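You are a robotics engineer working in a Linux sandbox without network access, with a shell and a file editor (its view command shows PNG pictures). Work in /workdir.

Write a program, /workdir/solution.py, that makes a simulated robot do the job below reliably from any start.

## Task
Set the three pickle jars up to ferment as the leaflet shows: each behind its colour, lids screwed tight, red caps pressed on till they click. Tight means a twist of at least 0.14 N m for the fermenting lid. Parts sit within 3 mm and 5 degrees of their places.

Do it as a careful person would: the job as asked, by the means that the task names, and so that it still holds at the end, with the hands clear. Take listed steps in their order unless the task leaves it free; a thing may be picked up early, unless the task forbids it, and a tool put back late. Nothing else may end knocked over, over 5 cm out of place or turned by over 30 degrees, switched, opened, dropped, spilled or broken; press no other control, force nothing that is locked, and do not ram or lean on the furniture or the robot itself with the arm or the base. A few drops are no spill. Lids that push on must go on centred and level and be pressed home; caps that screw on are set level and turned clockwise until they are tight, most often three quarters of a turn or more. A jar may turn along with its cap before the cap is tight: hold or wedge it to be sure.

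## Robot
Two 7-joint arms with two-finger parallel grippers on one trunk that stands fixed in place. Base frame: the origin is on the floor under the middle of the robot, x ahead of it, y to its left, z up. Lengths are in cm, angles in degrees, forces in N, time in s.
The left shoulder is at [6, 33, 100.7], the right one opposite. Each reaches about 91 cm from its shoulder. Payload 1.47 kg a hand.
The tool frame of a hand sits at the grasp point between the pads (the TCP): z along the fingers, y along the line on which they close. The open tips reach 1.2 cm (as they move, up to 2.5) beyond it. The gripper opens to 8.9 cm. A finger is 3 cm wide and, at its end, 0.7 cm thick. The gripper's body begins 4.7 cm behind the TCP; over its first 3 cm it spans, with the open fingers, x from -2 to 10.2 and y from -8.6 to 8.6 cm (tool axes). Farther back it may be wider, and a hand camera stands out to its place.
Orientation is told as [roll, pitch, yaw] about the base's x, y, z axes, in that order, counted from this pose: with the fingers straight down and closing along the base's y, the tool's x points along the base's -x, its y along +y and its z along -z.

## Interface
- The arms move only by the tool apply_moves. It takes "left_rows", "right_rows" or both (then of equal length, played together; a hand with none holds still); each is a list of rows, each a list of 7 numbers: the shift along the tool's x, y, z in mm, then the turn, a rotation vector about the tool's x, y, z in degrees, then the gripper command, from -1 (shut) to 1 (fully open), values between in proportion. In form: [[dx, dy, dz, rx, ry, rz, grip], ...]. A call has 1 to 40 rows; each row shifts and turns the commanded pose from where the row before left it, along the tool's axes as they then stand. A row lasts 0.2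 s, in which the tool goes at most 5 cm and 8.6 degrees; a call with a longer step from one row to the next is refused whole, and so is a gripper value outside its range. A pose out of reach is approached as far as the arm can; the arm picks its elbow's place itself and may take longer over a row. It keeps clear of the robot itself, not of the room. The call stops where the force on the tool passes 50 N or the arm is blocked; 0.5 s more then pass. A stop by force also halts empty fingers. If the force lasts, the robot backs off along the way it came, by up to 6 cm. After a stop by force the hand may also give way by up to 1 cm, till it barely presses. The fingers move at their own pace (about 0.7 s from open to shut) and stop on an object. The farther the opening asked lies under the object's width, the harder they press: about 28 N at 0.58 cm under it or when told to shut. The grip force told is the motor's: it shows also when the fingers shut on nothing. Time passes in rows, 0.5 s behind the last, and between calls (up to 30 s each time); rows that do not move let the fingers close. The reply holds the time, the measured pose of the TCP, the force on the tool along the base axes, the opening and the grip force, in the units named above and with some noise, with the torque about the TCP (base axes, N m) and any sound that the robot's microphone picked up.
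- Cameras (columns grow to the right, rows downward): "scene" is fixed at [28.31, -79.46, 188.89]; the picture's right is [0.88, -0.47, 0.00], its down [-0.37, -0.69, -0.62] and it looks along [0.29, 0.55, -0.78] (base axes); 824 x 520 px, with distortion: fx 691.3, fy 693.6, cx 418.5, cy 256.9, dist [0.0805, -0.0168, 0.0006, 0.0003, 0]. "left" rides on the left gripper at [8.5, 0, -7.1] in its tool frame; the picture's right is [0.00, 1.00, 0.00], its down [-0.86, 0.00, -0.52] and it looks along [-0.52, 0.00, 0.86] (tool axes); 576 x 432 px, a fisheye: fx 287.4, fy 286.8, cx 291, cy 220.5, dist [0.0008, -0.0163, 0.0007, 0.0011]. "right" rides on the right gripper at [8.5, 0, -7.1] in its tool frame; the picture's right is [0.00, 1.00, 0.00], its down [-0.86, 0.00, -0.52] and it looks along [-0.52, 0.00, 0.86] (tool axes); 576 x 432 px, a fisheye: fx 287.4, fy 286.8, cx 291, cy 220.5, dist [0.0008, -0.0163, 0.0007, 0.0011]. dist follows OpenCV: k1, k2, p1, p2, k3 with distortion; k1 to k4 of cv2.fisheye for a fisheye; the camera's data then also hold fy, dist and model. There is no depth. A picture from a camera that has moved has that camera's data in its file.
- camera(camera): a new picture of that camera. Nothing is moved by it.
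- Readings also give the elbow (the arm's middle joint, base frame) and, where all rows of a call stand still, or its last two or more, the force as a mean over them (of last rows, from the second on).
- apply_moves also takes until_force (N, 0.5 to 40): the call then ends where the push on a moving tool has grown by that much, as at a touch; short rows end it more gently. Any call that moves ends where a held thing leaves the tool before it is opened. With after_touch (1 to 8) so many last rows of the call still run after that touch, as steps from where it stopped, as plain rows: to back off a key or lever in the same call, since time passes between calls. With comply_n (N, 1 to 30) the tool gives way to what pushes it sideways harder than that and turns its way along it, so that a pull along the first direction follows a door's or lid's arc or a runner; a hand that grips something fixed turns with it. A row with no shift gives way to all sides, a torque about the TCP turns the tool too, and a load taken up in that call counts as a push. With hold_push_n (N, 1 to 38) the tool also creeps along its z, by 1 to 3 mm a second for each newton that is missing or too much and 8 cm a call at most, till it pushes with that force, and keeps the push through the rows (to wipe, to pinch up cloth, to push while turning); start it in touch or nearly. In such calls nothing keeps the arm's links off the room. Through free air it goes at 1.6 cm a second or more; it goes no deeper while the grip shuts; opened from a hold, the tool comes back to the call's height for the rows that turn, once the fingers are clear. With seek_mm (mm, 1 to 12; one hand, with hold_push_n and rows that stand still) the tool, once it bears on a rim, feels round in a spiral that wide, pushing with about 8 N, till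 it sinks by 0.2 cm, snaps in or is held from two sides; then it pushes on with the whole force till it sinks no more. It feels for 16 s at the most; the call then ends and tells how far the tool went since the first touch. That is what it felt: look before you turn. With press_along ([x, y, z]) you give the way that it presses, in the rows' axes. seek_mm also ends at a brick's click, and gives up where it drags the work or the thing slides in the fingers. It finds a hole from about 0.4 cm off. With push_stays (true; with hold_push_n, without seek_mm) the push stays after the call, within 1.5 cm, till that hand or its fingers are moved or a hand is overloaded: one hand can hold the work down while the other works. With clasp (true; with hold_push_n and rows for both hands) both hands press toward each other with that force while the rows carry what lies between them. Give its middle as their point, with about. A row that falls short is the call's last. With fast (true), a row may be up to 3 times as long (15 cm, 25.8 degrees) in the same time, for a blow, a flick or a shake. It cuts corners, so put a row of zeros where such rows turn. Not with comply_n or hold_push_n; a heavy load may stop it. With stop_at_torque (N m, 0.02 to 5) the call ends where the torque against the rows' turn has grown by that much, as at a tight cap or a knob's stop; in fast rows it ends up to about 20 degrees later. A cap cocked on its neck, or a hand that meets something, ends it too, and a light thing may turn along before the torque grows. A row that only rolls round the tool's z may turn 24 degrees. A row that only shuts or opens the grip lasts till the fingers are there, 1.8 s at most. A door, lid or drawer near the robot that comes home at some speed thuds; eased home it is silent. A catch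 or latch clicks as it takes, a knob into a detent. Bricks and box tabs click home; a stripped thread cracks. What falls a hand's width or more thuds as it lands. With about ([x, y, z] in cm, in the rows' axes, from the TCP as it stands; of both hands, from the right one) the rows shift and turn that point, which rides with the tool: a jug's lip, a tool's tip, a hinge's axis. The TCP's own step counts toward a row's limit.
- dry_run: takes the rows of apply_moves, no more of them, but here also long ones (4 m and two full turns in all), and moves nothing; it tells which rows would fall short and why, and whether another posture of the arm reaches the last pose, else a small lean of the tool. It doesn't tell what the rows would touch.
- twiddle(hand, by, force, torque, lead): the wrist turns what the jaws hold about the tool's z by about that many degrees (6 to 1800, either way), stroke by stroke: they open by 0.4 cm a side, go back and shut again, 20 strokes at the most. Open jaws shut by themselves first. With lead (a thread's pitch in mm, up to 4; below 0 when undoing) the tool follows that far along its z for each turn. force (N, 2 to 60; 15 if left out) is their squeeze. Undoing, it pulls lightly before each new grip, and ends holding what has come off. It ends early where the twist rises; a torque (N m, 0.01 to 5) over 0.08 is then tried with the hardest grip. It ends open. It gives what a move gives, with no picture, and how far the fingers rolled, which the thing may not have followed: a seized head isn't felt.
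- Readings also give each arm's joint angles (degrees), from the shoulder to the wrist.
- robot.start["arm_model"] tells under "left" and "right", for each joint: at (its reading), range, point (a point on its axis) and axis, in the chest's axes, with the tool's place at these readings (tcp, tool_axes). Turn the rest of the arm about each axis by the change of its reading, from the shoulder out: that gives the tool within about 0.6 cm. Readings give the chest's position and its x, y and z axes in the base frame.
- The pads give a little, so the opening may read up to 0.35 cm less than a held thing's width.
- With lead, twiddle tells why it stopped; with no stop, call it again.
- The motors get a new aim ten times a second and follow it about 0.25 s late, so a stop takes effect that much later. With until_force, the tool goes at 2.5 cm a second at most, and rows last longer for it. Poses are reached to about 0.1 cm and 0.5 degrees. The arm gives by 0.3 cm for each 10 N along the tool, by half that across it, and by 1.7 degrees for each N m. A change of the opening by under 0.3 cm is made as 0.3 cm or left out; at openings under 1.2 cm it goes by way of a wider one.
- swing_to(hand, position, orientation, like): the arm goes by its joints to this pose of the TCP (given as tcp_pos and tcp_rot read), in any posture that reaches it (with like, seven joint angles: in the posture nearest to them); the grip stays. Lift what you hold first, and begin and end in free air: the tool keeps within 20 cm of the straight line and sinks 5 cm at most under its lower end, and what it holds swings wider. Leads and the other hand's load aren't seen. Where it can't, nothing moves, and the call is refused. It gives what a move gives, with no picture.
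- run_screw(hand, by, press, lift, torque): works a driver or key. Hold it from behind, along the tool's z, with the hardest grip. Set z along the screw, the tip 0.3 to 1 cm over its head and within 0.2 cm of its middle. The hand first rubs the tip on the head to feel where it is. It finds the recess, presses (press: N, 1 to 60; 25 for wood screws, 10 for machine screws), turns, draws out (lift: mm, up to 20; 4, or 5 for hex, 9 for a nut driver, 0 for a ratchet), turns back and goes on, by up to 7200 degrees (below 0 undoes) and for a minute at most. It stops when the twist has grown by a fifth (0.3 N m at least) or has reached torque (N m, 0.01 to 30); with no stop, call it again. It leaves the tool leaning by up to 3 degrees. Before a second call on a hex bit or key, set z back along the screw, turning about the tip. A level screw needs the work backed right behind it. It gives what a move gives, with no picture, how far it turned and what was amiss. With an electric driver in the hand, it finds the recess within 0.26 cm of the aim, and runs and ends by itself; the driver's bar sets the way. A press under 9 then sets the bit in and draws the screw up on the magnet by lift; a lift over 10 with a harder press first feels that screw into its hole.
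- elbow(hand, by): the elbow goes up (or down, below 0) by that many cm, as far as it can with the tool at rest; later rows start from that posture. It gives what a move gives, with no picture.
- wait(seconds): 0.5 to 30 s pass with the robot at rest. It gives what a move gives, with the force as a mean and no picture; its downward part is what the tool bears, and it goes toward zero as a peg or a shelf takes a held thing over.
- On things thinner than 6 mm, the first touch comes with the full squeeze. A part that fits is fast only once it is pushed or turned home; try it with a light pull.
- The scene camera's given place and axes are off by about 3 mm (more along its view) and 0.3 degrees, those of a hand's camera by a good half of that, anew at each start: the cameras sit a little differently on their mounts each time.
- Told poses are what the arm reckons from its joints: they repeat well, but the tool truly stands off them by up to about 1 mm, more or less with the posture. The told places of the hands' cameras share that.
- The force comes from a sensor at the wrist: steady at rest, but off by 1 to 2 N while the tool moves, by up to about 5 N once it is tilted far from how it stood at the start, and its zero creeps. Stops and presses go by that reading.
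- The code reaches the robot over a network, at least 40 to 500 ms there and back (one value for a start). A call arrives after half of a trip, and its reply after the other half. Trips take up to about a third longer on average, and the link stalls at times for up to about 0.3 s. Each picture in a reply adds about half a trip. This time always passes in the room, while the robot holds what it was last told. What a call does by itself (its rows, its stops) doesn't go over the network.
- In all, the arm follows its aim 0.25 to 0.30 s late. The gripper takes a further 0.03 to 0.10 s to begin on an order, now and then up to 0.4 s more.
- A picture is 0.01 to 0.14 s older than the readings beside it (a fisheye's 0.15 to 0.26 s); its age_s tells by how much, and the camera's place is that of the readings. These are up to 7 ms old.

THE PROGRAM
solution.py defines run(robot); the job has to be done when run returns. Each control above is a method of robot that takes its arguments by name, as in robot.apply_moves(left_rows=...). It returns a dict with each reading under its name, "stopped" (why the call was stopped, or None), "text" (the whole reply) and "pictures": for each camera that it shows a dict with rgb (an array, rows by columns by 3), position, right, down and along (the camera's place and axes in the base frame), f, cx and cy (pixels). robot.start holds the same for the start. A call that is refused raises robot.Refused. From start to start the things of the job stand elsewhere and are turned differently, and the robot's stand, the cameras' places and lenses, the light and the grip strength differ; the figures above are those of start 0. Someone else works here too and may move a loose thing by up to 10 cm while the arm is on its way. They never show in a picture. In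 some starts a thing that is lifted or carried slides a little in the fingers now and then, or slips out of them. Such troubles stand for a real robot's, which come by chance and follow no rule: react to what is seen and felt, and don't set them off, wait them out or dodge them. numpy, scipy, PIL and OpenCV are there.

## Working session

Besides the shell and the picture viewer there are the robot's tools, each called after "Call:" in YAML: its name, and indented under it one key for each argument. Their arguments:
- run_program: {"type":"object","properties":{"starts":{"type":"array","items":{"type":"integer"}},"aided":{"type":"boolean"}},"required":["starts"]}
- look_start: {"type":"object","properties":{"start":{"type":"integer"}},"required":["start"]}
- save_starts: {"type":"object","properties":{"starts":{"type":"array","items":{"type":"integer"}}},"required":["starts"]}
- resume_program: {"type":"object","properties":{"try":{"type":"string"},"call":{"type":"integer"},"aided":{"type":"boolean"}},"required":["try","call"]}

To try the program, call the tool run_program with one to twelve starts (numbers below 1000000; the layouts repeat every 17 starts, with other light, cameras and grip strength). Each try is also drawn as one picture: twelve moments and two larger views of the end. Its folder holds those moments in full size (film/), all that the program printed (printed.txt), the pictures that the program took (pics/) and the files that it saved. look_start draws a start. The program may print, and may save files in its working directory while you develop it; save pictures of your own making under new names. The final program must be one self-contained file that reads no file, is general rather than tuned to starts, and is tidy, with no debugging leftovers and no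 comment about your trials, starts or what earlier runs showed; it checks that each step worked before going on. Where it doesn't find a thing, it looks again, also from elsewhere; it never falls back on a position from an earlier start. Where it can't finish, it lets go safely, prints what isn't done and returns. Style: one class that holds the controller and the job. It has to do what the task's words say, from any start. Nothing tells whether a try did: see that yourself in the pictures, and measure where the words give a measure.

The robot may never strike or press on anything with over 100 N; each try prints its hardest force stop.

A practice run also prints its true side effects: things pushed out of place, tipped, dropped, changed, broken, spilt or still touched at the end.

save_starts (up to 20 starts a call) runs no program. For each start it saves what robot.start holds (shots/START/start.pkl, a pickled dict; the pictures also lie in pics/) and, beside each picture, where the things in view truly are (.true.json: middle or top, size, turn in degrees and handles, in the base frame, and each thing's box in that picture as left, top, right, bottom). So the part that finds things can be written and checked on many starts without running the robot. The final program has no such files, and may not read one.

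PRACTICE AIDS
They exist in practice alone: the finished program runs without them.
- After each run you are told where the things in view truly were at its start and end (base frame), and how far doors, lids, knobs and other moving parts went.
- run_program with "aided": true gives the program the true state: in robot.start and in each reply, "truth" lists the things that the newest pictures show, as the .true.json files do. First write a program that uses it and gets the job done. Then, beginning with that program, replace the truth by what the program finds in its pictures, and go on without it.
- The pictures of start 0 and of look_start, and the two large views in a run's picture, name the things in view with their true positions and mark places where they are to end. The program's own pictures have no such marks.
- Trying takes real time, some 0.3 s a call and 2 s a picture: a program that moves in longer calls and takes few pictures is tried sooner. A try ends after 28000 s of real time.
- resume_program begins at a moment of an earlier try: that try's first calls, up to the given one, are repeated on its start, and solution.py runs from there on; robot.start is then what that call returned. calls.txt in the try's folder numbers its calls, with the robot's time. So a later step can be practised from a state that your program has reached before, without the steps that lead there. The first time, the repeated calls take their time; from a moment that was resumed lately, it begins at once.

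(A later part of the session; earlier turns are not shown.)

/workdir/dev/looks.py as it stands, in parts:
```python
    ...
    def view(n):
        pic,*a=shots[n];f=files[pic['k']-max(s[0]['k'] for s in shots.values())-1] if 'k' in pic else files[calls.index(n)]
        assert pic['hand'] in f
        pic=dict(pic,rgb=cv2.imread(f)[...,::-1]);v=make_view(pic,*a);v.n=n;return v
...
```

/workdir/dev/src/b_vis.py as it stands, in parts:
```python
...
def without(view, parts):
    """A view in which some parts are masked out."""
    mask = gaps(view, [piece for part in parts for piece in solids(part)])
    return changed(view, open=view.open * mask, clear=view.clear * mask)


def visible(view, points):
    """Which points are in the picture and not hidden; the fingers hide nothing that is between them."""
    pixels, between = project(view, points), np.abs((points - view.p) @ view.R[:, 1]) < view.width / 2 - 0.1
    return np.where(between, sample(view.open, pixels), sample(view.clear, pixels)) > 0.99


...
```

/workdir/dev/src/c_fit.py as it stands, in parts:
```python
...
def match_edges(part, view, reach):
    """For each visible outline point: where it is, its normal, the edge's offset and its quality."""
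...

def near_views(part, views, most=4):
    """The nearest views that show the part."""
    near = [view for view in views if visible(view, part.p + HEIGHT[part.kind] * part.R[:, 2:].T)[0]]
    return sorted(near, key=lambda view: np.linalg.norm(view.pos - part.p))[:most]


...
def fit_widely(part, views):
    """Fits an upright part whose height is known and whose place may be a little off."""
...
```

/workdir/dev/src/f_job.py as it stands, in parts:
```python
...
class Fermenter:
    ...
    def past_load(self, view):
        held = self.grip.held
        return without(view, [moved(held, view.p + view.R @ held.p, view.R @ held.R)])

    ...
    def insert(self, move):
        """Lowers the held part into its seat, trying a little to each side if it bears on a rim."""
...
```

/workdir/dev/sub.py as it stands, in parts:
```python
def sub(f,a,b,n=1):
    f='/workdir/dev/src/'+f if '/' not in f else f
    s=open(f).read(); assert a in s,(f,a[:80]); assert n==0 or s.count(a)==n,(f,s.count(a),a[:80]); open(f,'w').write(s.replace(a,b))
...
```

```bash
cd /workdir && sed -n 1,430p dev/src/f_job.py
```

```text
# ---------------------------------------------------------------- the controller and the job

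TABLE_HEIGHT = 74.0
SIDE = {"left": 1, "right": -1}
# Rows of places from which the cameras look at the table: x and the hand's tilt.
SURVEYS = (((82, 20), (58, 25)), ((90, 32), (68, 18), (50, 35)), ((76, 10), (62, 40)))
# Steps forward and aside from which a seat is looked at, and at which a part is tried in it.
VANTAGES = ((-3.5, 0), (-3, 2), (-3, -2), (0, 0), (2.5, 0), (0, 3), (0, -3), (-7, 0), (-4, 6), (-4, -6),
            (-5, 9), (-5, -9))
PECKS = ((0, 0), (0.25, 0), (-0.25, 0), (0, 0.22), (0, -0.22), (0.5, 0), (-0.5, 0))
SNUG, TIGHT = 0.14, 0.27
THREAD_PITCH = 0.4
# How far off centre a float may hang at each check, and the angle by which its stack is first leaned.
FLOAT_PLAY, SWAY = np.linspace(0.25, 0.3, 11), 2.15
TRIES = 10
EASY_POSTURE = [-22.0, 15.0, 0.0, 90.0, 0.0, 55.0, 0.0]
STILL = [0.0] * 6


class Fermenter:
    """Finds the parts with the hand cameras and stacks them on the stand, kind by kind."""

    def __init__(self, robot):
        self.robot, self.reply = robot, robot.start
        self.aims = {hand: self.pose(hand) for hand in SIDE}
        self.opening = dict.fromkeys(SIDE, OPEN)
        self.mount, self.gain = {}, {}
        self.parked = set()
        self.scene = None
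        self.grip = None
        self.finished = set()
        self.turned = dict.fromkeys(COLOURS, 0.0)
        self.mishaps = {kind: [] for kind in ORDER}
        self.heard = ""

    # ------------------------------------------------------------ readings and plain moves

    def pose(self, hand):
        R = Rotation.from_euler("xyz", self.reply[hand + "_tcp_rot"], degrees=True).as_matrix()
        return np.array(self.reply[hand + "_tcp_pos"]), R @ TOOL_DOWN

    def force(self, hand):
        return np.array(self.reply[hand + "_contact_force"])

    def rows_through(self, hand, poses, speed, spin):
        (p, R), rows = self.aims[hand], []
        for next_p, next_R in poses:
            turning = turn_vector(R.T @ next_R)
            count = int(max(np.linalg.norm(next_p - p) / speed, np.linalg.norm(turning) / spin)) + 1
            for _ in range(count):
                rows.append([*(10 * (next_p - p) @ R / count), *(turning / count)])
                R = R @ turn(turning / count)
            p = next_p
        return rows

    def play(self, hand, rows, **options):
        """Sends rows to one arm and tells why they were cut short, if they were."""
        grip = float(np.clip(2 * self.opening[hand] / OPEN - 1, -1, 1))
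        rows = [[float(value) for value in row] + [grip] for row in rows]
        for first in range(0, len(rows), 40):
            self.reply = self.robot.apply_moves(**{hand + "_rows": rows[first:first + 40]}, **options)
            self.heard += str(self.reply.get("heard", ""))
            if self.reply["stopped"]:
                break
        return self.reply["stopped"]

    def move(self, hand, poses, speed=2.5, spin=8.0, settle=0, **options):
        """Moves through poses, at most so many cm and degrees in a row."""
        self.parked.discard(hand)
        stopped = self.play(hand, self.rows_through(hand, poses, speed, spin) + [STILL] * settle, **options)
        self.aims[hand] = self.pose(hand) if stopped or self.fell_short() else poses[-1]
        return stopped

    def fell_short(self):
        return any("out of reach" in key for key in self.reply)

    def shift(self, hand, by, **options):
        p, R = self.aims[hand]
        return self.move(hand, [(p + by, R)], **options)

    def jaws(self, hand, opening):
        self.opening[hand] = min(opening, OPEN)
        self.play(hand, [STILL])
        return self.reply[hand + "_width"]

    def travel(self, hand, p, R):
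        """Brings a hand to a pose in free air, with the other one out of the way."""
        self.rest(but=hand)
        self.fly(hand, p, R)
        if self.is_off(hand, p, R, 2.0):
            self.park(hand)
            self.fly(hand, p, R)
        if self.is_off(hand, p, R, 0.2) and not self.is_off(hand, p, R, 2.0):
            self.aims[hand] = self.pose(hand)
            self.move(hand, [(p, R)], speed=1.0, settle=1)
        if self.is_off(hand, p, R, 0.5):
            raise RuntimeError(f"the {hand} hand fell short of its goal")

    def style(self, hand):
        if not self.grip or self.grip.hand != hand:
            return EMPTY
        return WITH_JAR if self.grip.held.kind == "jar" else LOADED

    def hand_cloud(self, hand):
        """Points on the hand and its load, in the tool frame."""
        load = [] if self.style(hand) is EMPTY else solids(self.grip.held)
        return np.vstack([hand_points(round(self.reply[hand + "_width"], 1)), *load])

    def fly(self, hand, p, R):
        """Goes toward a pose, keeping the hand and its load over everything; with a jar, slowly and by feel."""
        maps = obstacles(self.scene) if self.scene else np.full((*GRID, len(MARGINS)), TABLE_HEIGHT + 15)
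        poses = route(hand, self.aims[hand], (p, R), self.hand_cloud(hand), maps, self.style(hand))
        if self.style(hand) is WITH_JAR:
            stopped = self.move(hand, poses, settle=1, until_force=3.0)
        else:
            stopped = self.move(hand, poses[:1] + poses[::2] + poses[-2:], settle=1)
        if stopped:
            raise RuntimeError(f"the {hand} hand was stopped on its way: {stopped}")
        if np.linalg.norm(self.force(hand)) > 10:
            self.shift(hand, 3 * Z)
            raise RuntimeError(f"the {hand} hand touched something on its way")

    def is_off(self, hand, p, R, within):
        now_p, now_R = self.pose(hand)
        return np.linalg.norm(now_p - p) > within or np.linalg.norm(turn_vector(now_R.T @ R)) > 4 * within

    def trim(self, hand, point, goal, within=0.04):
        """Nudges the hand sideways till a point of the tool frame is plumb over a goal."""
        for _ in range(4):
            p, R = self.pose(hand)
            miss = (goal - p - R @ point) * [1, 1, 0]
            if np.linalg.norm(miss) < within:
                break
            self.play(hand, [[*(7 * miss @ R), 0, 0, 0], STILL])

    def swing(self, hand, p, R):
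        """Takes an arm by its joints to a pose, in an easy posture; tells whether there was a way."""
        angles = Rotation.from_matrix(R @ TOOL_DOWN).as_euler("xyz", degrees=True).tolist()
        try:
            self.reply = self.robot.swing_to(hand=hand, position=p.tolist(), orientation=angles, like=EASY_POSTURE)
        except self.robot.Refused:
            return False
        self.aims[hand] = self.pose(hand)
        return True

    def park(self, hand, high_up=False):
        """Brings an arm to its resting place, and there into an easy posture; a jar stays upright."""
        p, R = np.array([61.0, 56.0 * SIDE[hand], 104.0]), aim(22 * SIDE[hand], 10)
        if self.style(hand) is WITH_JAR:
            now = self.aims[hand][1]
            R = turn((heading(R[:, 1]) - heading(now[:, 1])) * Z) @ now
        if not (high_up and self.swing(hand, p, R)):
            self.fly(hand, p, R)
            if self.is_off(hand, p, R, 6.0):
                self.shift(hand, (p[2] + 4 - self.pose(hand)[0][2]) * Z - 8 * X)
            if not self.swing(hand, p, R) and self.is_off(hand, p, R, 6.0):
                stops = [np.array([x, y * SIDE[hand], 112.0]) for x, y in ((55, 33), (40, 55), (50, 15))]
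                if not any(self.swing(hand, stop, R) and self.swing(hand, p, R) for stop in stops):
                    raise RuntimeError(f"the {hand} arm does not get to its resting place")
        self.parked.add(hand)

    def rest(self, but=None):
        for hand in set(SIDE) - {but} - self.parked:
            self.park(hand)

    def unwind(self):
        """Parks an arm whose shoulder or forearm has wound itself up, or whose wrist is bent back."""
        for hand in set(SIDE) - self.parked:
            joints = self.reply[hand + "_joint angles"]
            if abs(joints[2]) > 40 or abs(joints[4]) > 90 or joints[5] < 0:
                self.park(hand)

    # ------------------------------------------------------------ looking

    def snapshot(self, hand):
        picture = self.robot.camera(camera=hand)["pictures"][hand]
        return picture, *self.pose(hand), self.reply[hand + "_width"]

    def look(self, hand):
        return make_view(*self.snapshot(hand), self.mount[hand], self.gain[hand])

    def sweep(self, rows):
        """Pictures of the whole table; the first sweep also calibrates the cameras."""
        views = []
        height = 110.0 if self.scene and max(self.scene.built.values()) > 2 else 106.0
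        for hand, columns in (("right", [-40, -22, -4]), ("left", [50, 32, 14])):
            shots = []
            for x, tilt in rows:
                for y in columns:
                    p, R = np.array([x, y, height]) - aim(0, tilt) @ CAMERA, aim(0, tilt)
                    while posture(hand, p, R)[0] > LONGEST_STRETCH - 1:
                        p -= X
                    self.travel(hand, p, R)
                    if self.opening[hand] < OPEN:
                        self.jaws(hand, OPEN)
                    shots.append(self.snapshot(hand))
                columns.reverse()
            if hand not in self.mount:
                raw = [make_view(*shot, np.zeros(6), 1.0) for shot in shots]
                self.mount[hand], self.gain[hand] = mount_error(raw), white_balance(raw)
            views += [make_view(*shot, self.mount[hand], self.gain[hand]) for shot in shots]
        return views

    def look_at_stand(self, offset, tilt, hand=None):
        """A view from a place in the stand's frame, by the hand that is at work unless one is named."""
        stand = self.scene.stand
        hand = hand or min(SIDE, key=lambda hand: hand in self.parked)
        R = aim(heading(stand.p - SHOULDER[hand]), tilt)
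        self.travel(hand, stand.p + stand.R @ offset - R @ CAMERA, R)
        self.jaws(hand, OPEN)
        return self.look(hand)

    def survey(self, least):
        """Finds everything anew, by at least so many sweeps and by more while something is missing."""
        built = self.scene.built if self.scene else dict.fromkeys(COLOURS, 0)
        views = [self.look_at_stand(40 * Z, 25)] if self.scene else []
        for count, rows in enumerate(SURVEYS, 1):
            views += self.sweep(rows)
            scene = read_scene(views, built) if count >= least else None
            if scene:
                self.scene = scene
                found = len(scene.loose) + sum(scene.built.values())
                doubts = count == 1 and not all(getattr(part, "sure", True) for part in scene.loose)
                if found == len(ORDER) * len(COLOURS) and not doubts:
                    break
        if not scene:
            raise RuntimeError("the stand is not to be seen")
        if not all(scene.built[colour] or colour in [part.colour for part in scene.loose] for colour in COLOURS):
            raise RuntimeError("a jar is not to be seen")

    def confirm(self, part, views, least):
        """Measures a loose part where it was last seen; the newest view has to show it."""
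        seen = fit_resting(part, views, rise=0.06)
        if agreement(seen, views[-1:]) < least or not right_colour(seen, views):
            raise RuntimeError(f"the {part.kind} is not where it was")
        part.p, part.R = seen.p, seen.R

    def still_holds(self):
        """Whether the opening, and for a jar its weight, show that the part hangs in the fingers."""
        hand, kind = self.grip.hand, self.grip.held.kind
        borne = kind != "jar" or self.grip.tare - self.force(hand)[2] > 1.8
        return borne and self.reply[hand + "_width"] > 2 * RADIUS[kind] - 0.55

    def look_with_load(self, views, lead=0.1):
        """Adds a view to some others, and measures in them how the held part sits in the fingers."""
        if not self.still_holds():
            raise RuntimeError(f"the {self.grip.held.kind} has slipped")
        views.append(self.look(self.grip.hand))
        self.grip.held = fit_held(self.grip.as_taken, views, lead)

    def past_load(self, view):
        held = self.grip.held
        return without(view, [moved(held, view.p + view.R @ held.p, view.R @ held.R)])

    def held_foot(self):
        p, R = self.pose(self.grip.hand)
        return p + R @ self.grip.held.p

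    # ------------------------------------------------------------ taking and setting down

    def pick(self, grasp):
        hand, part, width = grasp.hand, grasp.part, 2 * RADIUS[grasp.part.kind]
        p, R = grasp_pose(grasp)
        rise = min(np.vstack(solids(part))[:, 2].max() + 1.5 - (p + hand_points(width) @ R.T)[:, 2].min(), 7.0)
        self.travel(hand, p + rise * Z, R)
        self.jaws(hand, width + grasp.room)
        views = [self.look(hand)]
        self.confirm(part, views, 0.8 * LEAST_SCORE)
        p, R = grasp_pose(grasp)
        if self.move(hand, [(p + (rise - 1) * Z, R), (p, R)], speed=0.5, settle=1, until_force=6):
            raise RuntimeError(f"something is in the way of the fingers at the {part.kind}")
        views.append(self.look(hand))
        self.confirm(part, views, 0.45 * LEAST_SCORE)
        self.trim(hand, 0 * Z, grasp_pose(grasp)[0], within=0.1)
        tare = self.force(hand)[2]
        if abs(self.jaws(hand, width - 0.9) - width + 0.1) > 0.4:
            self.jaws(hand, width + grasp.room)
            raise RuntimeError(f"the fingers did not close on the {part.kind}")
        p, R = self.pose(hand)
        held = moved(part, turn(grasp.skew * Z) @ (part.p - p) @ R * [1, 0, 1], grasp.held.R)
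        self.grip = Record(hand=hand, part=part, held=held, as_taken=held, cost=0.0, view=views[-1], tare=tare)
        self.scene.loose = others(self.scene, part)

    def lift(self, by):
        """Raises the hand a little and tells whether its part came along."""
        self.shift(self.grip.hand, by * Z, speed=0.5, settle=2)
        return self.still_holds()

    def carry(self, p, R):
        self.travel(self.grip.hand, *tool_pose(self.grip.held, p, R))

    def lower(self, z, force):
        """Lowers the held part to a height or till it bears; tells how far over that height it is."""
        speed = 0.06 if self.grip.held.kind == "cap" else 0.2
        self.shift(self.grip.hand, (z - self.held_foot()[2]) * Z, speed=speed, until_force=force)
        return self.held_foot()[2] - z

    def let_go(self):
        """Opens the fingers and lifts them off the part."""
        hand, held = self.grip.hand, self.grip.held
        p, R = self.pose(hand)
        part = moved(held, p + R @ held.p, R @ held.R)
        self.grip = None
        width = self.jaws(hand, 2 * RADIUS[part.kind] + JAW_ROOM)
        tips = p + np.vstack(finger_pieces(width)) @ R.T
        self.shift(hand, (np.vstack(solids(part))[:, 2].max() + 1.5 - tips[:, 2].min()) * Z, speed=1.0, settle=1)
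        return part

    def set_down(self, move):
        """Puts the held part on a free place."""
        self.carry(move.p + 4 * Z, move.R)
        self.look_with_load([], lead=0.15)
        self.carry(move.p + 3.5 * Z, move.R)
        slack = 1.2 if self.grip.held.score > LEAST_SCORE else 3.5
        if all(self.lower(move.p[2] - 0.4, force) > slack for force in (2.0, 3.5)):
            self.shift(self.grip.hand, 2 * Z)
            self.scene.fixed.append(moved(self.grip.part, move.p, move.R))
            raise RuntimeError("something is in the way at the free place")
        part = self.let_go()
        self.scene.loose.append(changed(part, p=np.r_[part.p[:2], move.p[2]], R=move.R, settled=True))

    # ------------------------------------------------------------ seating the parts

    def measure_top(self, colour, views):
        """The part that bears the next one at a colour, or the empty pocket, as the views show it."""
        count, top = self.scene.built[colour], bearer(self.scene, colour)
        jars = [seat(self.scene, other, "jar") for other in COLOURS if other != colour and self.scene.built[other]]
        seen = fit_widely(top, [without(self.past_load(view), jars if count < 2 else []) for view in views])
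        if seen.score < 0.6 * LEAST_SCORE:
            raise RuntimeError(f"the {top.kind} is not where it was")
        if count:
            return seen
        self.scene.stand = seen
        return seat(self.scene, colour, "jar")

    def vantage(self, p, R, target):
        """A small, free step from a pose of the tool after which the camera sees a target past the load."""
        hand, view, maps = self.grip.hand, self.past_load(self.grip.view), obstacles(self.scene)
        forward, steps = unit(np.cross(Z, R[:, 1])), []
        for (ahead, aside), up in product(VANTAGES, (0.0, 2.5) if target.kind == "stand" else (1.5, 4.0)):
            step = ahead * forward + aside * R[:, 1]
            step += max(depths(maps, p + step + self.hand_cloud(hand) @ R.T)[0] + 0.7, up) * Z
            edges = np.vstack(list(outline(target, (p + step + R @ CAMERA - target.p) @ target.R).values()))
            local = (target.p + edges[:, 0] @ target.R.T - p - step) @ R
            excess = max(posture(hand, p + step, R)[0] - LONGEST_STRETCH, 0)
            seen = min(visible(view, view.p + local @ view.R.T).mean(), 0.22 if target.kind == "stand" else 0.7)
            steps.append((0.02 * step[2] + 0.007 * len(steps) + excess - seen, step))
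        return min(steps, key=lambda pair: pair[0])[1]

    def line_up(self, move, lead):
        """The place just over its seat for the held part, going by what the hand's camera shows of both."""
        kind, views = self.grip.held.kind, []
        over = seat(self.scene, move.colour, kind, TOUCH).p + Z
        for offset in (self.vantage(*tool_pose(self.grip.held, over, move.R), bearer(self.scene, move.colour)), 0 * Z):
            self.carry(over + offset, move.R)
            self.look_with_load(views, lead)
            top = self.measure_top(move.colour, views)
            over[:2] = top.p[:2]
            if kind == "jar":
                move.R = top.R
        if self.grip.held.score < 0.15:
            raise RuntimeError(f"the {kind} has shifted in the fingers")
        return over - 0.3 * Z

    def insert(self, move):
        """Lowers the held part into its seat, trying a little to each side if it bears on a rim."""
        hand, kind = self.grip.hand, self.grip.held.kind
        beyond = 0.0 if kind == "float" else 0.4
        for lead, pecks in ((0.1, PECKS[:1]), (0.04, PECKS), (0.04, PECKS)):
            over = self.line_up(move, lead)
            goal, sideways = seat(self.scene, move.colour, kind, RELEASE).p[2], self.aims[hand][1][:, 1]
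            for forward, aside in pecks:
                spot = over + forward * np.cross(Z, sideways) + aside * sideways
                self.move(hand, [tool_pose(self.grip.held, spot, move.R)], speed=0.3, settle=1)
                self.trim(hand, self.grip.held.p, spot)
                if any(self.lower(goal - beyond, force) < beyond + 0.6 for force in (3.0, 5.0)):
                    return
                self.shift(hand, (over[2] - self.held_foot()[2]) * Z, speed=0.5)
        raise RuntimeError(f"the {kind} does not go into its seat")

    def press(self, hand, most, click=False):
        """Pushes straight down, by steps, up to a force or a click, and then eases off."""
        self.play(hand, [STILL] * 2)
        (start, R), rest, self.heard = self.pose(hand), self.force(hand), ""
        for _ in range(16):
            push, p = self.force(hand) - rest, self.pose(hand)[0]
            if push[2] > most - 1 or (click and self.clicked()) or p[2] < start[2] - 1.0:
                break
            aside = (0.5 * (start - p) + 0.04 * push) * [1, 1, 0]
            if self.shift(hand, aside - min(0.4, (most - push[2]) / 12) * Z, speed=0.2, settle=2):
                break
        self.move(hand, [(np.r_[start[:2], self.pose(hand)[0][2]], R)], speed=0.3, settle=1)
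        return self.clicked()

    def clicked(self):
        return "snap" in self.heard or "click" in self.heard

    def seat_part(self, move):
        hand, kind = self.grip.hand, self.grip.held.kind
        self.insert(move)
        self.finished.discard((move.colour, kind))
        if kind == "lid":
            self.turned[move.colour] = 0.0
        if kind == "airlock":
            self.press(hand, 8)
        if kind == "cap" and self.press(hand, 26, click=True):
            self.finished.add((move.colour, "cap"))
        self.heard = ""
        self.let_go()
        self.scene.built[move.colour] += 1
        seen = fit_widely(seat(self.scene, move.colour, kind, RELEASE if kind == "lid" else SEAT), [self.look(hand)])
        if seen.score < 0.6 * LEAST_SCORE or "thud" in self.heard:
            raise RuntimeError(f"the {kind} does not show in its seat")
        if kind == "jar" and label_contrast(seen, [self.look_at_stand((0, -14, 26), 53)], []) < LABEL_CONTRAST:
            raise RuntimeError("the jar's label does not show in front")

    def twist(self, hand, axis):
        """The torque on the resting hand about the upright line through a point."""
        lever = (self.pose(hand)[0] - axis) / 100
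        return self.reply[hand + "_ft_torque"][2] + np.cross(lever, self.force(hand))[2]

    def turn_tight(self, hand, axis, rest, room):
        """Turns the gripped lid on by small steps; tells whether it came to bear the tight twist."""
        (p, R), angle = self.aims[hand], 0.0
        while angle < room:
            angle += np.clip(25 * (TIGHT - self.twist(hand, axis) + rest) - 2, 1.0, 3.0)
            self.move(hand, [(axis + turn(-angle * Z) @ (p - axis), turn(-angle * Z) @ R)], settle=5)
            if self.twist(hand, axis) - rest > TIGHT:
                return True
```

```bash
cd /workdir && sed -n '431,$p' dev/src/f_job.py; cat dev/src/z_debug.py dev/build.py
```

```text
        return False

    def tighten(self, colour):
        """Screws a lid down in strokes till the twist shows that it is tight."""
        lid = seat(self.scene, colour, "lid", RELEASE)
        stroke = best_stroke(self.scene, colour, set(SIDE) - self.parked)
        hand, width, first = stroke.hand, 2 * RADIUS["lid"], stroke.spins[0]

        def at(spin, rise=0.0):
            sunk = THREAD_PITCH * min(self.turned[colour] + first - spin, 360) / 360
            return tool_pose(stroke.held, lid.p + (rise - sunk) * Z, turn(spin * Z))

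        self.travel(hand, *at(first, 4.0))
        self.jaws(hand, width + JAW_ROOM)
        views = []
        for rise in (3.0, 0.0):
            views.append(self.look(hand))
            seen = fit_resting(lid, views, rise=0.3)
            if agreement(seen, views[-1:]) < LEAST_SCORE:
                raise RuntimeError("the lid is not on its jar")
            lid.p[:2] = seen.p[:2]
            if self.move(hand, [at(first, rise), at(first)], speed=0.5, settle=1, until_force=6):
                raise RuntimeError("something is in the way of the fingers at the lid")
        for _ in range(int(1000 / (first - stroke.spins[-1]))):
            self.move(hand, [at(first)], settle=6)
            rest, before = self.twist(hand, lid.p), self.pose(hand)[1]
            if abs(self.jaws(hand, width - 0.9) - width + 0.1) > 0.4:
                raise RuntimeError("the fingers did not close on the lid")
            snug = self.move(hand, [at(spin, -0.1) for spin in stroke.spins[:-1]], spin=5.1, stop_at_torque=SNUG)
            angle = (30 - turn_vector(self.pose(hand)[1] @ before.T)[2]) % 360 - 30
            tight = snug and self.turn_tight(hand, lid.p, rest, min(first - stroke.spins[-1] - angle, 30))
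            self.jaws(hand, width + JAW_ROOM)
            if tight:
                self.finished.add((colour, "lid"))
                self.shift(hand, 4 * Z)
                return
            self.move(hand, [at(spin) for spin in stroke.spins[::-1] if first - spin < angle + 5])
            self.turned[colour] += angle
        raise RuntimeError("the lid does not get tight")

    def press_cap(self, colour):
        """Presses a cap home with the tips of the shut fingers."""
        cap = seat(self.scene, colour, "cap")
        hand, tip, R = best_press(self.scene, colour)
        self.travel(hand, cap.p + (HEIGHT["cap"] + 3) * Z - tip, R)
        self.jaws(hand, OPEN)
        cap = fit_widely(cap, [self.look(hand)])
        if cap.score < LEAST_SCORE:
            raise RuntimeError("the cap is not on its airlock")
        self.jaws(hand, 0.0)
        top = cap.p + HEIGHT["cap"] * Z - tip
        self.move(hand, [(top + Z, R), (top - 0.5 * Z, R)], speed=0.3, until_force=3)
        clicked = self.press(hand, 40, click=True)
        self.shift(hand, 3 * Z)
        if not clicked:
            raise RuntimeError("the cap did not click")
        self.finished.add((colour, "cap"))

    def sway(self, colour, toward, by):
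        """Leans a stack a little by its cap and lets it settle back, which shifts its float the other way."""
        cap = seat(self.scene, colour, "cap")
        self.pick(grasps(cap, seat_maps(self.scene, cap, colour), pads_along=toward)[0])
        edge = seat(self.scene, colour, "jar").p + 2.3 * toward
        (p, R), leaning = self.aims[self.grip.hand], turn(by * np.cross(Z, toward))
        self.move(self.grip.hand, [(edge + leaning @ (p - edge), leaning @ R)], speed=0.2, settle=3)
        self.let_go()

    # ------------------------------------------------------------ the job

    def undone(self):
        """What is left to do, in the leaflet's order: a colour, a kind and whether it is in place."""
        return [(colour, kind, self.scene.built[colour] > rank) for rank, kind in enumerate(ORDER)
                for colour in COLOURS if self.scene.built[colour] <= rank
                or (kind in ("lid", "cap") and (colour, kind) not in self.finished)]

    def step(self):
        self.unwind()
        tasks = self.undone()
        kind = tasks[0][1]
        for colour, other, in_place in tasks:
            if other == kind and in_place:
                return self.tighten(colour) if kind == "lid" else self.press_cap(colour)
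        for part in self.scene.loose:
            part.mishaps = self.mishaps[part.kind]
        move = next_move(self.scene, kind)
        if not move:
            raise RuntimeError(f"there is no way to bring the next {kind} to its seat")
        try:
            self.pick(move.grasp)
            if not self.lift(0.9):
                raise RuntimeError(f"the {move.grasp.part.kind} did not come up")
            return self.seat_part(move) if move.colour else self.set_down(move)
        except RuntimeError:
            move.grasp.part.mishaps.append((move.grasp.hand, move.grasp.lean))
            raise

    def free_hands(self):
        """Sets down what is still held and takes the hands away, high over whatever may have moved."""
        if self.grip and self.lift(1.5):
            self.look_with_load([], lead=0.15)
            if self.grip.held.kind != "jar":
                self.unwind()
            self.set_down(move_to_free_place(self.scene, self.grip.part, [self.grip], True) or self.grip.part)
        elif self.grip:
            self.let_go()
        if self.scene:
            self.scene.floor = np.maximum(self.scene.floor, np.float32(self.scene.table + 11))
        self.rest()

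    def inspect(self):
        """Checks the finished stacks from two sides and centres their floats; tells where that failed."""
        angles, last = dict.fromkeys(COLOURS, SWAY), dict.fromkeys(COLOURS, 0 * Z)
        for play in FLOAT_PLAY:
            views = [self.look_at_stand((-13 * SIDE[hand], -15, 28), 60, hand) for hand in SIDE]
            offsets = {colour: float_offset(self.scene, colour, views) for colour in COLOURS}
            astray = [colour for colour in COLOURS if np.linalg.norm(offsets[colour]) > play]
            self.rest()
            if not astray or play == FLOAT_PLAY[-1]:
                return astray
            for colour in astray:
                angles[colour] = min(angles[colour] + 0.15 * np.sign(offsets[colour] @ last[colour]), 1.25 * SWAY)
                last[colour] = unit(offsets[colour])
                self.sway(colour, last[colour], angles[colour])

    def run(self):
        for hand in SIDE:
            self.park(hand, high_up=True)
        for attempt in range(TRIES + 1):
            try:
                self.free_hands()
                if attempt < TRIES:
                    self.survey(1 if attempt < 2 else 2)
                    while self.undone():
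                        self.step()
                    astray = " and ".join(self.inspect())
                    return print(f"Not done: float off centre at {astray}" if astray else "All three jars are set up.")
            except (RuntimeError, self.robot.Refused) as trouble:
                print("Trouble:", trouble)
        left = self.undone() if self.scene else [(colour, "jar", False) for colour in COLOURS]
        print("Not done:", ", ".join(f"{kind} at {colour} not {'fast' if there else 'in place'}"
                                     for colour, kind, there in left))


def run(robot):
    Fermenter(robot).run()


# ================================================================ development logging
import pickle, builtins, traceback, time as _time
np.set_printoptions(precision=2, suppress=True, linewidth=200)
_S = Record(truth=[], n=0, looks=[], calls=0, quiet=0, k=0, all={}, first=1)
def _log(*a):
    with open("log.txt", "a") as f: builtins.print(*a, file=f)
def print(*a):
    _log("PRINT", *a); builtins.print(str(" ".join(map(str, a)))[-110:])
_NAME = {'cap':'dust cap','float':'airlock float','lid':'fermenting lid','airlock':'airlock','stand':'jar stand','purple':'red cabbage jar','orange':'carrot jar','green':'gherkin jar'}
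def _err(part):
    C = [t for t in _S.truth if t['name'] == _NAME.get(part.colour or part.kind)]
    s = f"{part.colour or ''}{part.kind} {middle(part)} sc {getattr(part,'score',0):.2f} tilt {angle_between(part.R[:,2],Z):.1f}"
    if not C: return s
    t = min(C, key=lambda t: np.linalg.norm(t['centre'] - middle(part)))
    return s + f" ERR {middle(part) - t['centre']} ttilt {t['tilt']}" + (f" dyaw {wrap(heading(part.R[:,0]) - t['yaw']):.1f}" if part.kind in ('jar', 'stand') else f" tyaw {t['yaw']}")
class _Robot:
    def __init__(s, r): s.r = r; s.start = r.start; s.Refused = r.Refused
    def __getattr__(s, name):
        def call(**kw):
            _S.calls += 1
            try: L = getattr(s.r, name)(**kw)
            except s.Refused as e: _log("  REFUSED", name, e); raise
            if name == 'camera':
                _S.truth = L.get('truth') or []; _S.n = _S.calls; _S.k += 1
                for t in _S.truth: _S.all[t['name'], round(t['centre'][0]), round(t['centre'][1])] = t
                return L
            h = kw.get('hand') or ('left' if 'left_rows' in kw else 'right')
            extra = {k[:50]: str(v)[:70] for k, v in L.items() if not k.startswith(('left_', 'right_', 'chest')) and k not in ('text', 'truth', 'pictures', 'time', 'stopped') and 'joints allow' not in k and 'stopped' not in k}
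            _log(f"  .{_S.calls} t{L['time']:.0f} {name[:2]} {h[0]}{len(kw.get(h+'_rows',[]))}", *[f"{k[:5]}={v}" for k, v in kw.items() if np.isscalar(v) and k != 'hand'], np.array(L[h+'_tcp_pos']), L[h+'_tcp_rot'], 'F', L[h+'_contact_force'], 'T', L[h+'_ft_torque'], 'w', L[h+'_width'], 'q', [round(q) for q in L[h+'_joint angles']], (L['stopped'] or '')[8:100], extra or '')
            if WATCH and L[h+'_tcp_pos'][2] > 90:
                T = s.r.camera(camera=h).get('truth'); _S.calls += 1; _S.k += 1
                near = [t for t in T if np.linalg.norm(np.subtract(t['centre'], L[h+'_tcp_pos'])[:2]) < 3 and t['centre'][2] > 78]
                _log('    WATCH', *[f"{t['name'][-5:]} {t['centre']} t{t['tilt']} y{t['yaw']:.0f}" for t in near])
            return L
        return call
def _wrap_method(name, before=None, after=None):
    f = getattr(Fermenter, name)
    def g(self, *a, **k):
        if before: _log(name.upper(), before(self, *a, **k))
        r = f(self, *a, **k)
        if after:
            t = after(self, r, *a, **k)
            if t: _log(' ' + name, t)
        return r
    setattr(Fermenter, name, g)
def _wrap_function(name, after):
    f = globals()[name]
    def g(*a, **k):
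        r = f(*a, **k); t = after(r, *a, **k)
        if t: _log(' ' + name, f'#{_S.n}', t)
        return r
    globals()[name] = g
def _keep(tag, part, views, start=None):
    _S.looks.append((tag, part, [v.n for v in views], start, _S.truth))
def _fit_resting(r, part, views, rise=0.5):
    if not _S.quiet:
        _keep('rest', r, views, part); return _err(r) + f" moved {r.p - part.p}"
_fit_widely = fit_widely
def fit_widely(part, views, *a, **k):
    _S.quiet += 1; r = _fit_widely(part, views, *a, **k); _S.quiet -= 1
    if not _S.quiet: _log(' fw', f'#{_S.n}', _fit_resting(r, part, views))
    return r
def _fit_held(r, held, views, *a):
    view = views[-1]
    w = moved(r, view.p + view.R @ r.p, view.R @ r.R); _keep('held', w, [view], held)
    return _err(w) + f" slid {r.p - held.p} {turn_vector(r.R @ held.R.T)[1]:.1f}"
_shots = {}
def _make_view(r, picture, p, R, width, mount, gain):
    r.n = picture['n']; _shots[r.n] = ({k: v for k, v in picture.items() if k != 'rgb'}, p, R, width, mount, gain)
_wrap_function('fit_resting', _fit_resting); _wrap_function('fit_held', _fit_held); _wrap_function('make_view', _make_view)
_read_scene = read_scene
def read_scene(views, *a):
    _S.quiet = 1; sc = _read_scene(views, *a); _S.quiet = 0
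    if sc:
        _log('SCENE', [v.n for v in views], sc.built, *[f"\n    {p.colour or ''}{p.kind} {middle(p)} {p.score:.2f} {'L' * int(is_lying(p))} {getattr(p, 'sure', '')}" for p in [sc.stand] + sc.fixed + sc.loose])
        pickle.dump(sc, open(f'scene{"" if _S.first else _S.calls}.pkl', 'wb'))
        if _S.first and _S.all: pickle.dump(list(_S.all.values()), open('truth0.pkl', 'wb'))
        _S.first = 0
    return sc
def _snap(self, r, hand): r[0]['n'] = _S.n; r[0]['k'] = _S.k; r[0]['hand'] = hand
_wrap_method('snapshot', after=_snap)
_wrap_method('pick', lambda s, g: f"{g.part.colour or ''}{g.part.kind} {middle(g.part)} {g.hand} lean {g.lean} {g.skew or ''} cost {g.cost:.1f}")
_wrap_method('set_down', lambda s, m: f"{m.p}")
_wrap_method('line_up', lambda s, m, *a: m.colour)
_wrap_method('tighten', lambda s, c: c); _wrap_method('press_cap', lambda s, c: c); _wrap_method('press', lambda s, *a, **k: a)
_wrap_method('turn_tight', after=lambda s, r, h, axis, rest, room: f"{r} {s.twist(h, axis) - rest:.2f} turned {[round(v) for v in s.turned.values()]} room {room:.0f}")
_wrap_method('lower', after=lambda s, r, *a, **k: f"{r:.2f} foot {s.held_foot()}")
def _step(s):
    pickle.dump({k: v for k, v in vars(s).items() if k not in ('robot', 'reply')}, open(f'state{_S.calls}.pkl', 'wb')) if STATES else 0
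    return f'after call {_S.calls}'
_wrap_method('step', _step)
STATES = 0; RESUME = None; WATCH = 0
def run(robot):
    try:
        f = Fermenter(_Robot(robot))
        if RESUME:
            import zlib, base64
            vars(f).update(pickle.loads(zlib.decompress(base64.b64decode(RESUME))))
            try:
                while f.undone(): f.step()
            except RuntimeError as e: print('FAILED', e)
        else: f.run()
    except Exception: print("CRASH", traceback.format_exc())
    _shots[-1] = ({'k': _S.k},)
    pickle.dump((_shots, _S.looks), open('looks.pkl', 'wb')); _log('END cpu', _time.process_time())
import glob,sys,zlib,base64
fs=sorted(glob.glob('/workdir/dev/src/[a-z]_*.py'))
if 'final' in sys.argv: fs=[f for f in fs if 'z_debug' not in f]
s=''.join(open(f).read() for f in fs)
if 'final' not in sys.argv:
    for a in sys.argv[1:]: s+='\n'+(f"RESUME={base64.b64encode(zlib.compress(open(a,'rb').read()))}" if a.endswith('.pkl') else a)+'\n'
compile(s,'s','exec');open('/workdir/solution.py','w').write(s);print(len(s.splitlines()),'lines')
```

```bash
cd /workdir && cat dev/sub.py && cat dev/t21.py && cat dev/log.sh && python3 - <<'E'
import sys; sys.path.insert(0,'dev')
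from sub import *
sub('c_fit.py','''def near_views(''','''def is_shown(part, views):
    """Whether enough of a part's outline is in sight to measure it."""
    return sum(len(found[0]) for found in (match_edges(part, view, 2) for view in views) if found) > 8


def near_views(''')
sub('f_job.py','''        seen = fit_widely(top, [without(self.past_load(view), jars if count < 2 else []) for view in views])
        if seen.score''','''        views = [without(self.past_load(view), jars if count < 2 else []) for view in views]
        if count and not is_shown(top, views):
            return top
        seen = fit_widely(top, views)
        if seen.score''')
E
```

```text
def sub(f,a,b,n=1):
    f='/workdir/dev/src/'+f if '/' not in f else f
    s=open(f).read(); assert a in s,(f,a[:80]); assert n==0 or s.count(a)==n,(f,s.count(a),a[:80]); open(f,'w').write(s.replace(a,b))
def between(f,a,b,new):
    f='/workdir/dev/src/'+f
    s=open(f).read(); i=s.index(a); j=s.index(b,i+1) if b else len(s); open(f,'w').write(s[:i]+new+s[j:])
# vantage steps that would be chosen for the logged line-ups
import sys,re; sys.path.insert(0,'dev')
from looks import *
from collections import defaultdict
out=defaultdict(list)
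for run in [os.path.basename(r) for a in sys.argv[1:] for r in sorted(glob.glob('runs/'+a+'*'))]:
    view,L=looks(run);N=sorted(int(re.findall(r'\d+',f)[-1]) for f in glob.glob(f'runs/{run}/state*.pkl'));shots=pickle.load(open(f'runs/{run}/looks.pkl','rb'))[0]
    for i,l in enumerate(L):
        if i and L[i-1][0]=='held' and l[0]=='rest' and l[2]==L[i-1][2]:
            n=l[2][-1];v=view(n);w=L[i-1][1];sc=pickle.load(open(f'runs/{run}/state{max(k for k in N if k<n)}.pkl','rb'))['scene'];hand=shots[n][0]['hand']
            c=min(COLOURS,key=lambda c:np.linalg.norm((seat(sc,c,'jar').p-w.p)[:2]))
            f=Fermenter.__new__(Fermenter);f.scene=sc;f.reply={hand+'_width':v.width};held=moved(w,(w.p-v.p)@v.R,v.R.T@w.R);f.grip=Record(hand=hand,held=held,view=v)
            sc.loose=[p for p in sc.loose if p.kind!=w.kind]
            p,R=tool_pose(held,seat(sc,c,w.kind,TOUCH).p+Z,w.R);t=bearer(sc,c);s=f.vantage(p,R,t)
            m=match_edges(moved(t,t.p+v.p-p-s,t.R),f.past_load(v),2)
            out[w.kind+' flat'*int(angle_between(v.R[:,2],-Z)>50)].append((len(m[0]) if m else 0,tuple(int(round(x)) for x in (s@np.cross(Z,R[:,1]),s@R[:,1],s[2]))))
from collections import Counter
for k,S in out.items(): print(k,np.percentile([s[0] for s in S],[0,10,25,50]),str(Counter(s[1] for s in S).most_common(9)).replace(' ',''))
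print(sorted(out["airlock flat"])[:8])
#!/bin/bash
# log.sh run [from to]: without calls, or all lines between two call numbers
f=/workdir/runs/$1/log.txt
if [ -z "$2" ]; then grep -v '^  \.\|^    \|^STEP' $f; else awk -v a=$2 -v b=$3 '/^  \.[0-9]/{n=substr($1,2)+0} n>=a&&n<=b' $f | sed 's/ q \[[^]]*\]//'; fi | sed 's/, / /g; s/  */ /g; s/\[ /[/g; s/ \]/]/g; s/fit_resting/fr/; s/fit_held/fh/; s/ tilt 0.0//; s/ ttilt 0//; s/\b0\././g' | cut -c1-${W:-170}
```

```bash
cd /workdir && export OMP_NUM_THREADS=1 OPENBLAS_NUM_THREADS=1 && python3 - <<'E'
import sys; sys.path.insert(0,'dev')
from sub import *
sub('f_job.py','''            seen = min(visible(view, view.p + local @ view.R.T).mean(), 0.22 if target.kind == "stand" else 0.7)
''','''            seen = min(visible(view, view.p + local @ view.R.T).mean(), ENOUGH_IN_SIGHT[target.kind])
''')
sub('f_job.py','''PECKS = (''','''PECKS = (''')
sub('f_job.py','''SNUG, TIGHT = 0.14, 0.27
''','''# The share of an outline that is worth having in sight.
ENOUGH_IN_SIGHT = {"stand": 0.2, "jar": 0.7, "lid": 0.35, "airlock": 0.7}
# Twists in N m at which a lid's stroke ends, and up to which it is then turned by small steps.
SNUG, TIGHT = 0.14, 0.27
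''')
E
python3 dev/build.py STATES=1; time python3 dev/t21.py 027 2>&1 | tail -12 | cut -c1-260
```

```text
1817 lines
jar [ 50.   64.  113.5 167. ] [((-3,0,0),29),((0,0,0),5),((-5,9,0),3),((-3,-2,0),1),((0,-3,0),1)]
lid [37.  40.5 43.  47.5] [((-3,0,2),36)]
airlock [82.   82.   82.75 83.  ] [((-3,0,2),8)]
airlock flat [ 0.  11.1 26.  27. ] [((-4,6,2),9),((-4,6,1),3),((-5,9,1),3),((-4,-6,2),3),((-4,-6,1),2),((-3,2,2),2),((-5,9,2),2),((0,0,2),2),((-3,0,2),1)]
float [127.  166.4 168.  168. ] [((-3,0,2),28),((-3,2,2),1)]
cap [140.  145.7 168.  168. ] [((-3,0,2),30)]
float flat [113. 113. 113. 113.] [((-3,0,4),1)]
[(0, (-3, 0, 2)), (2, (-3, 2, 2)), (2, (-3, 2, 2)), (15, (-5, 9, 2)), (21, (0, 0, 2)), (22, (0, 0, 2)), (26, (-4, -6, 1)), (26, (-4, 6, 1))]
real	0m20.957s
user	0m20.043s
sys	0m0.904s
```

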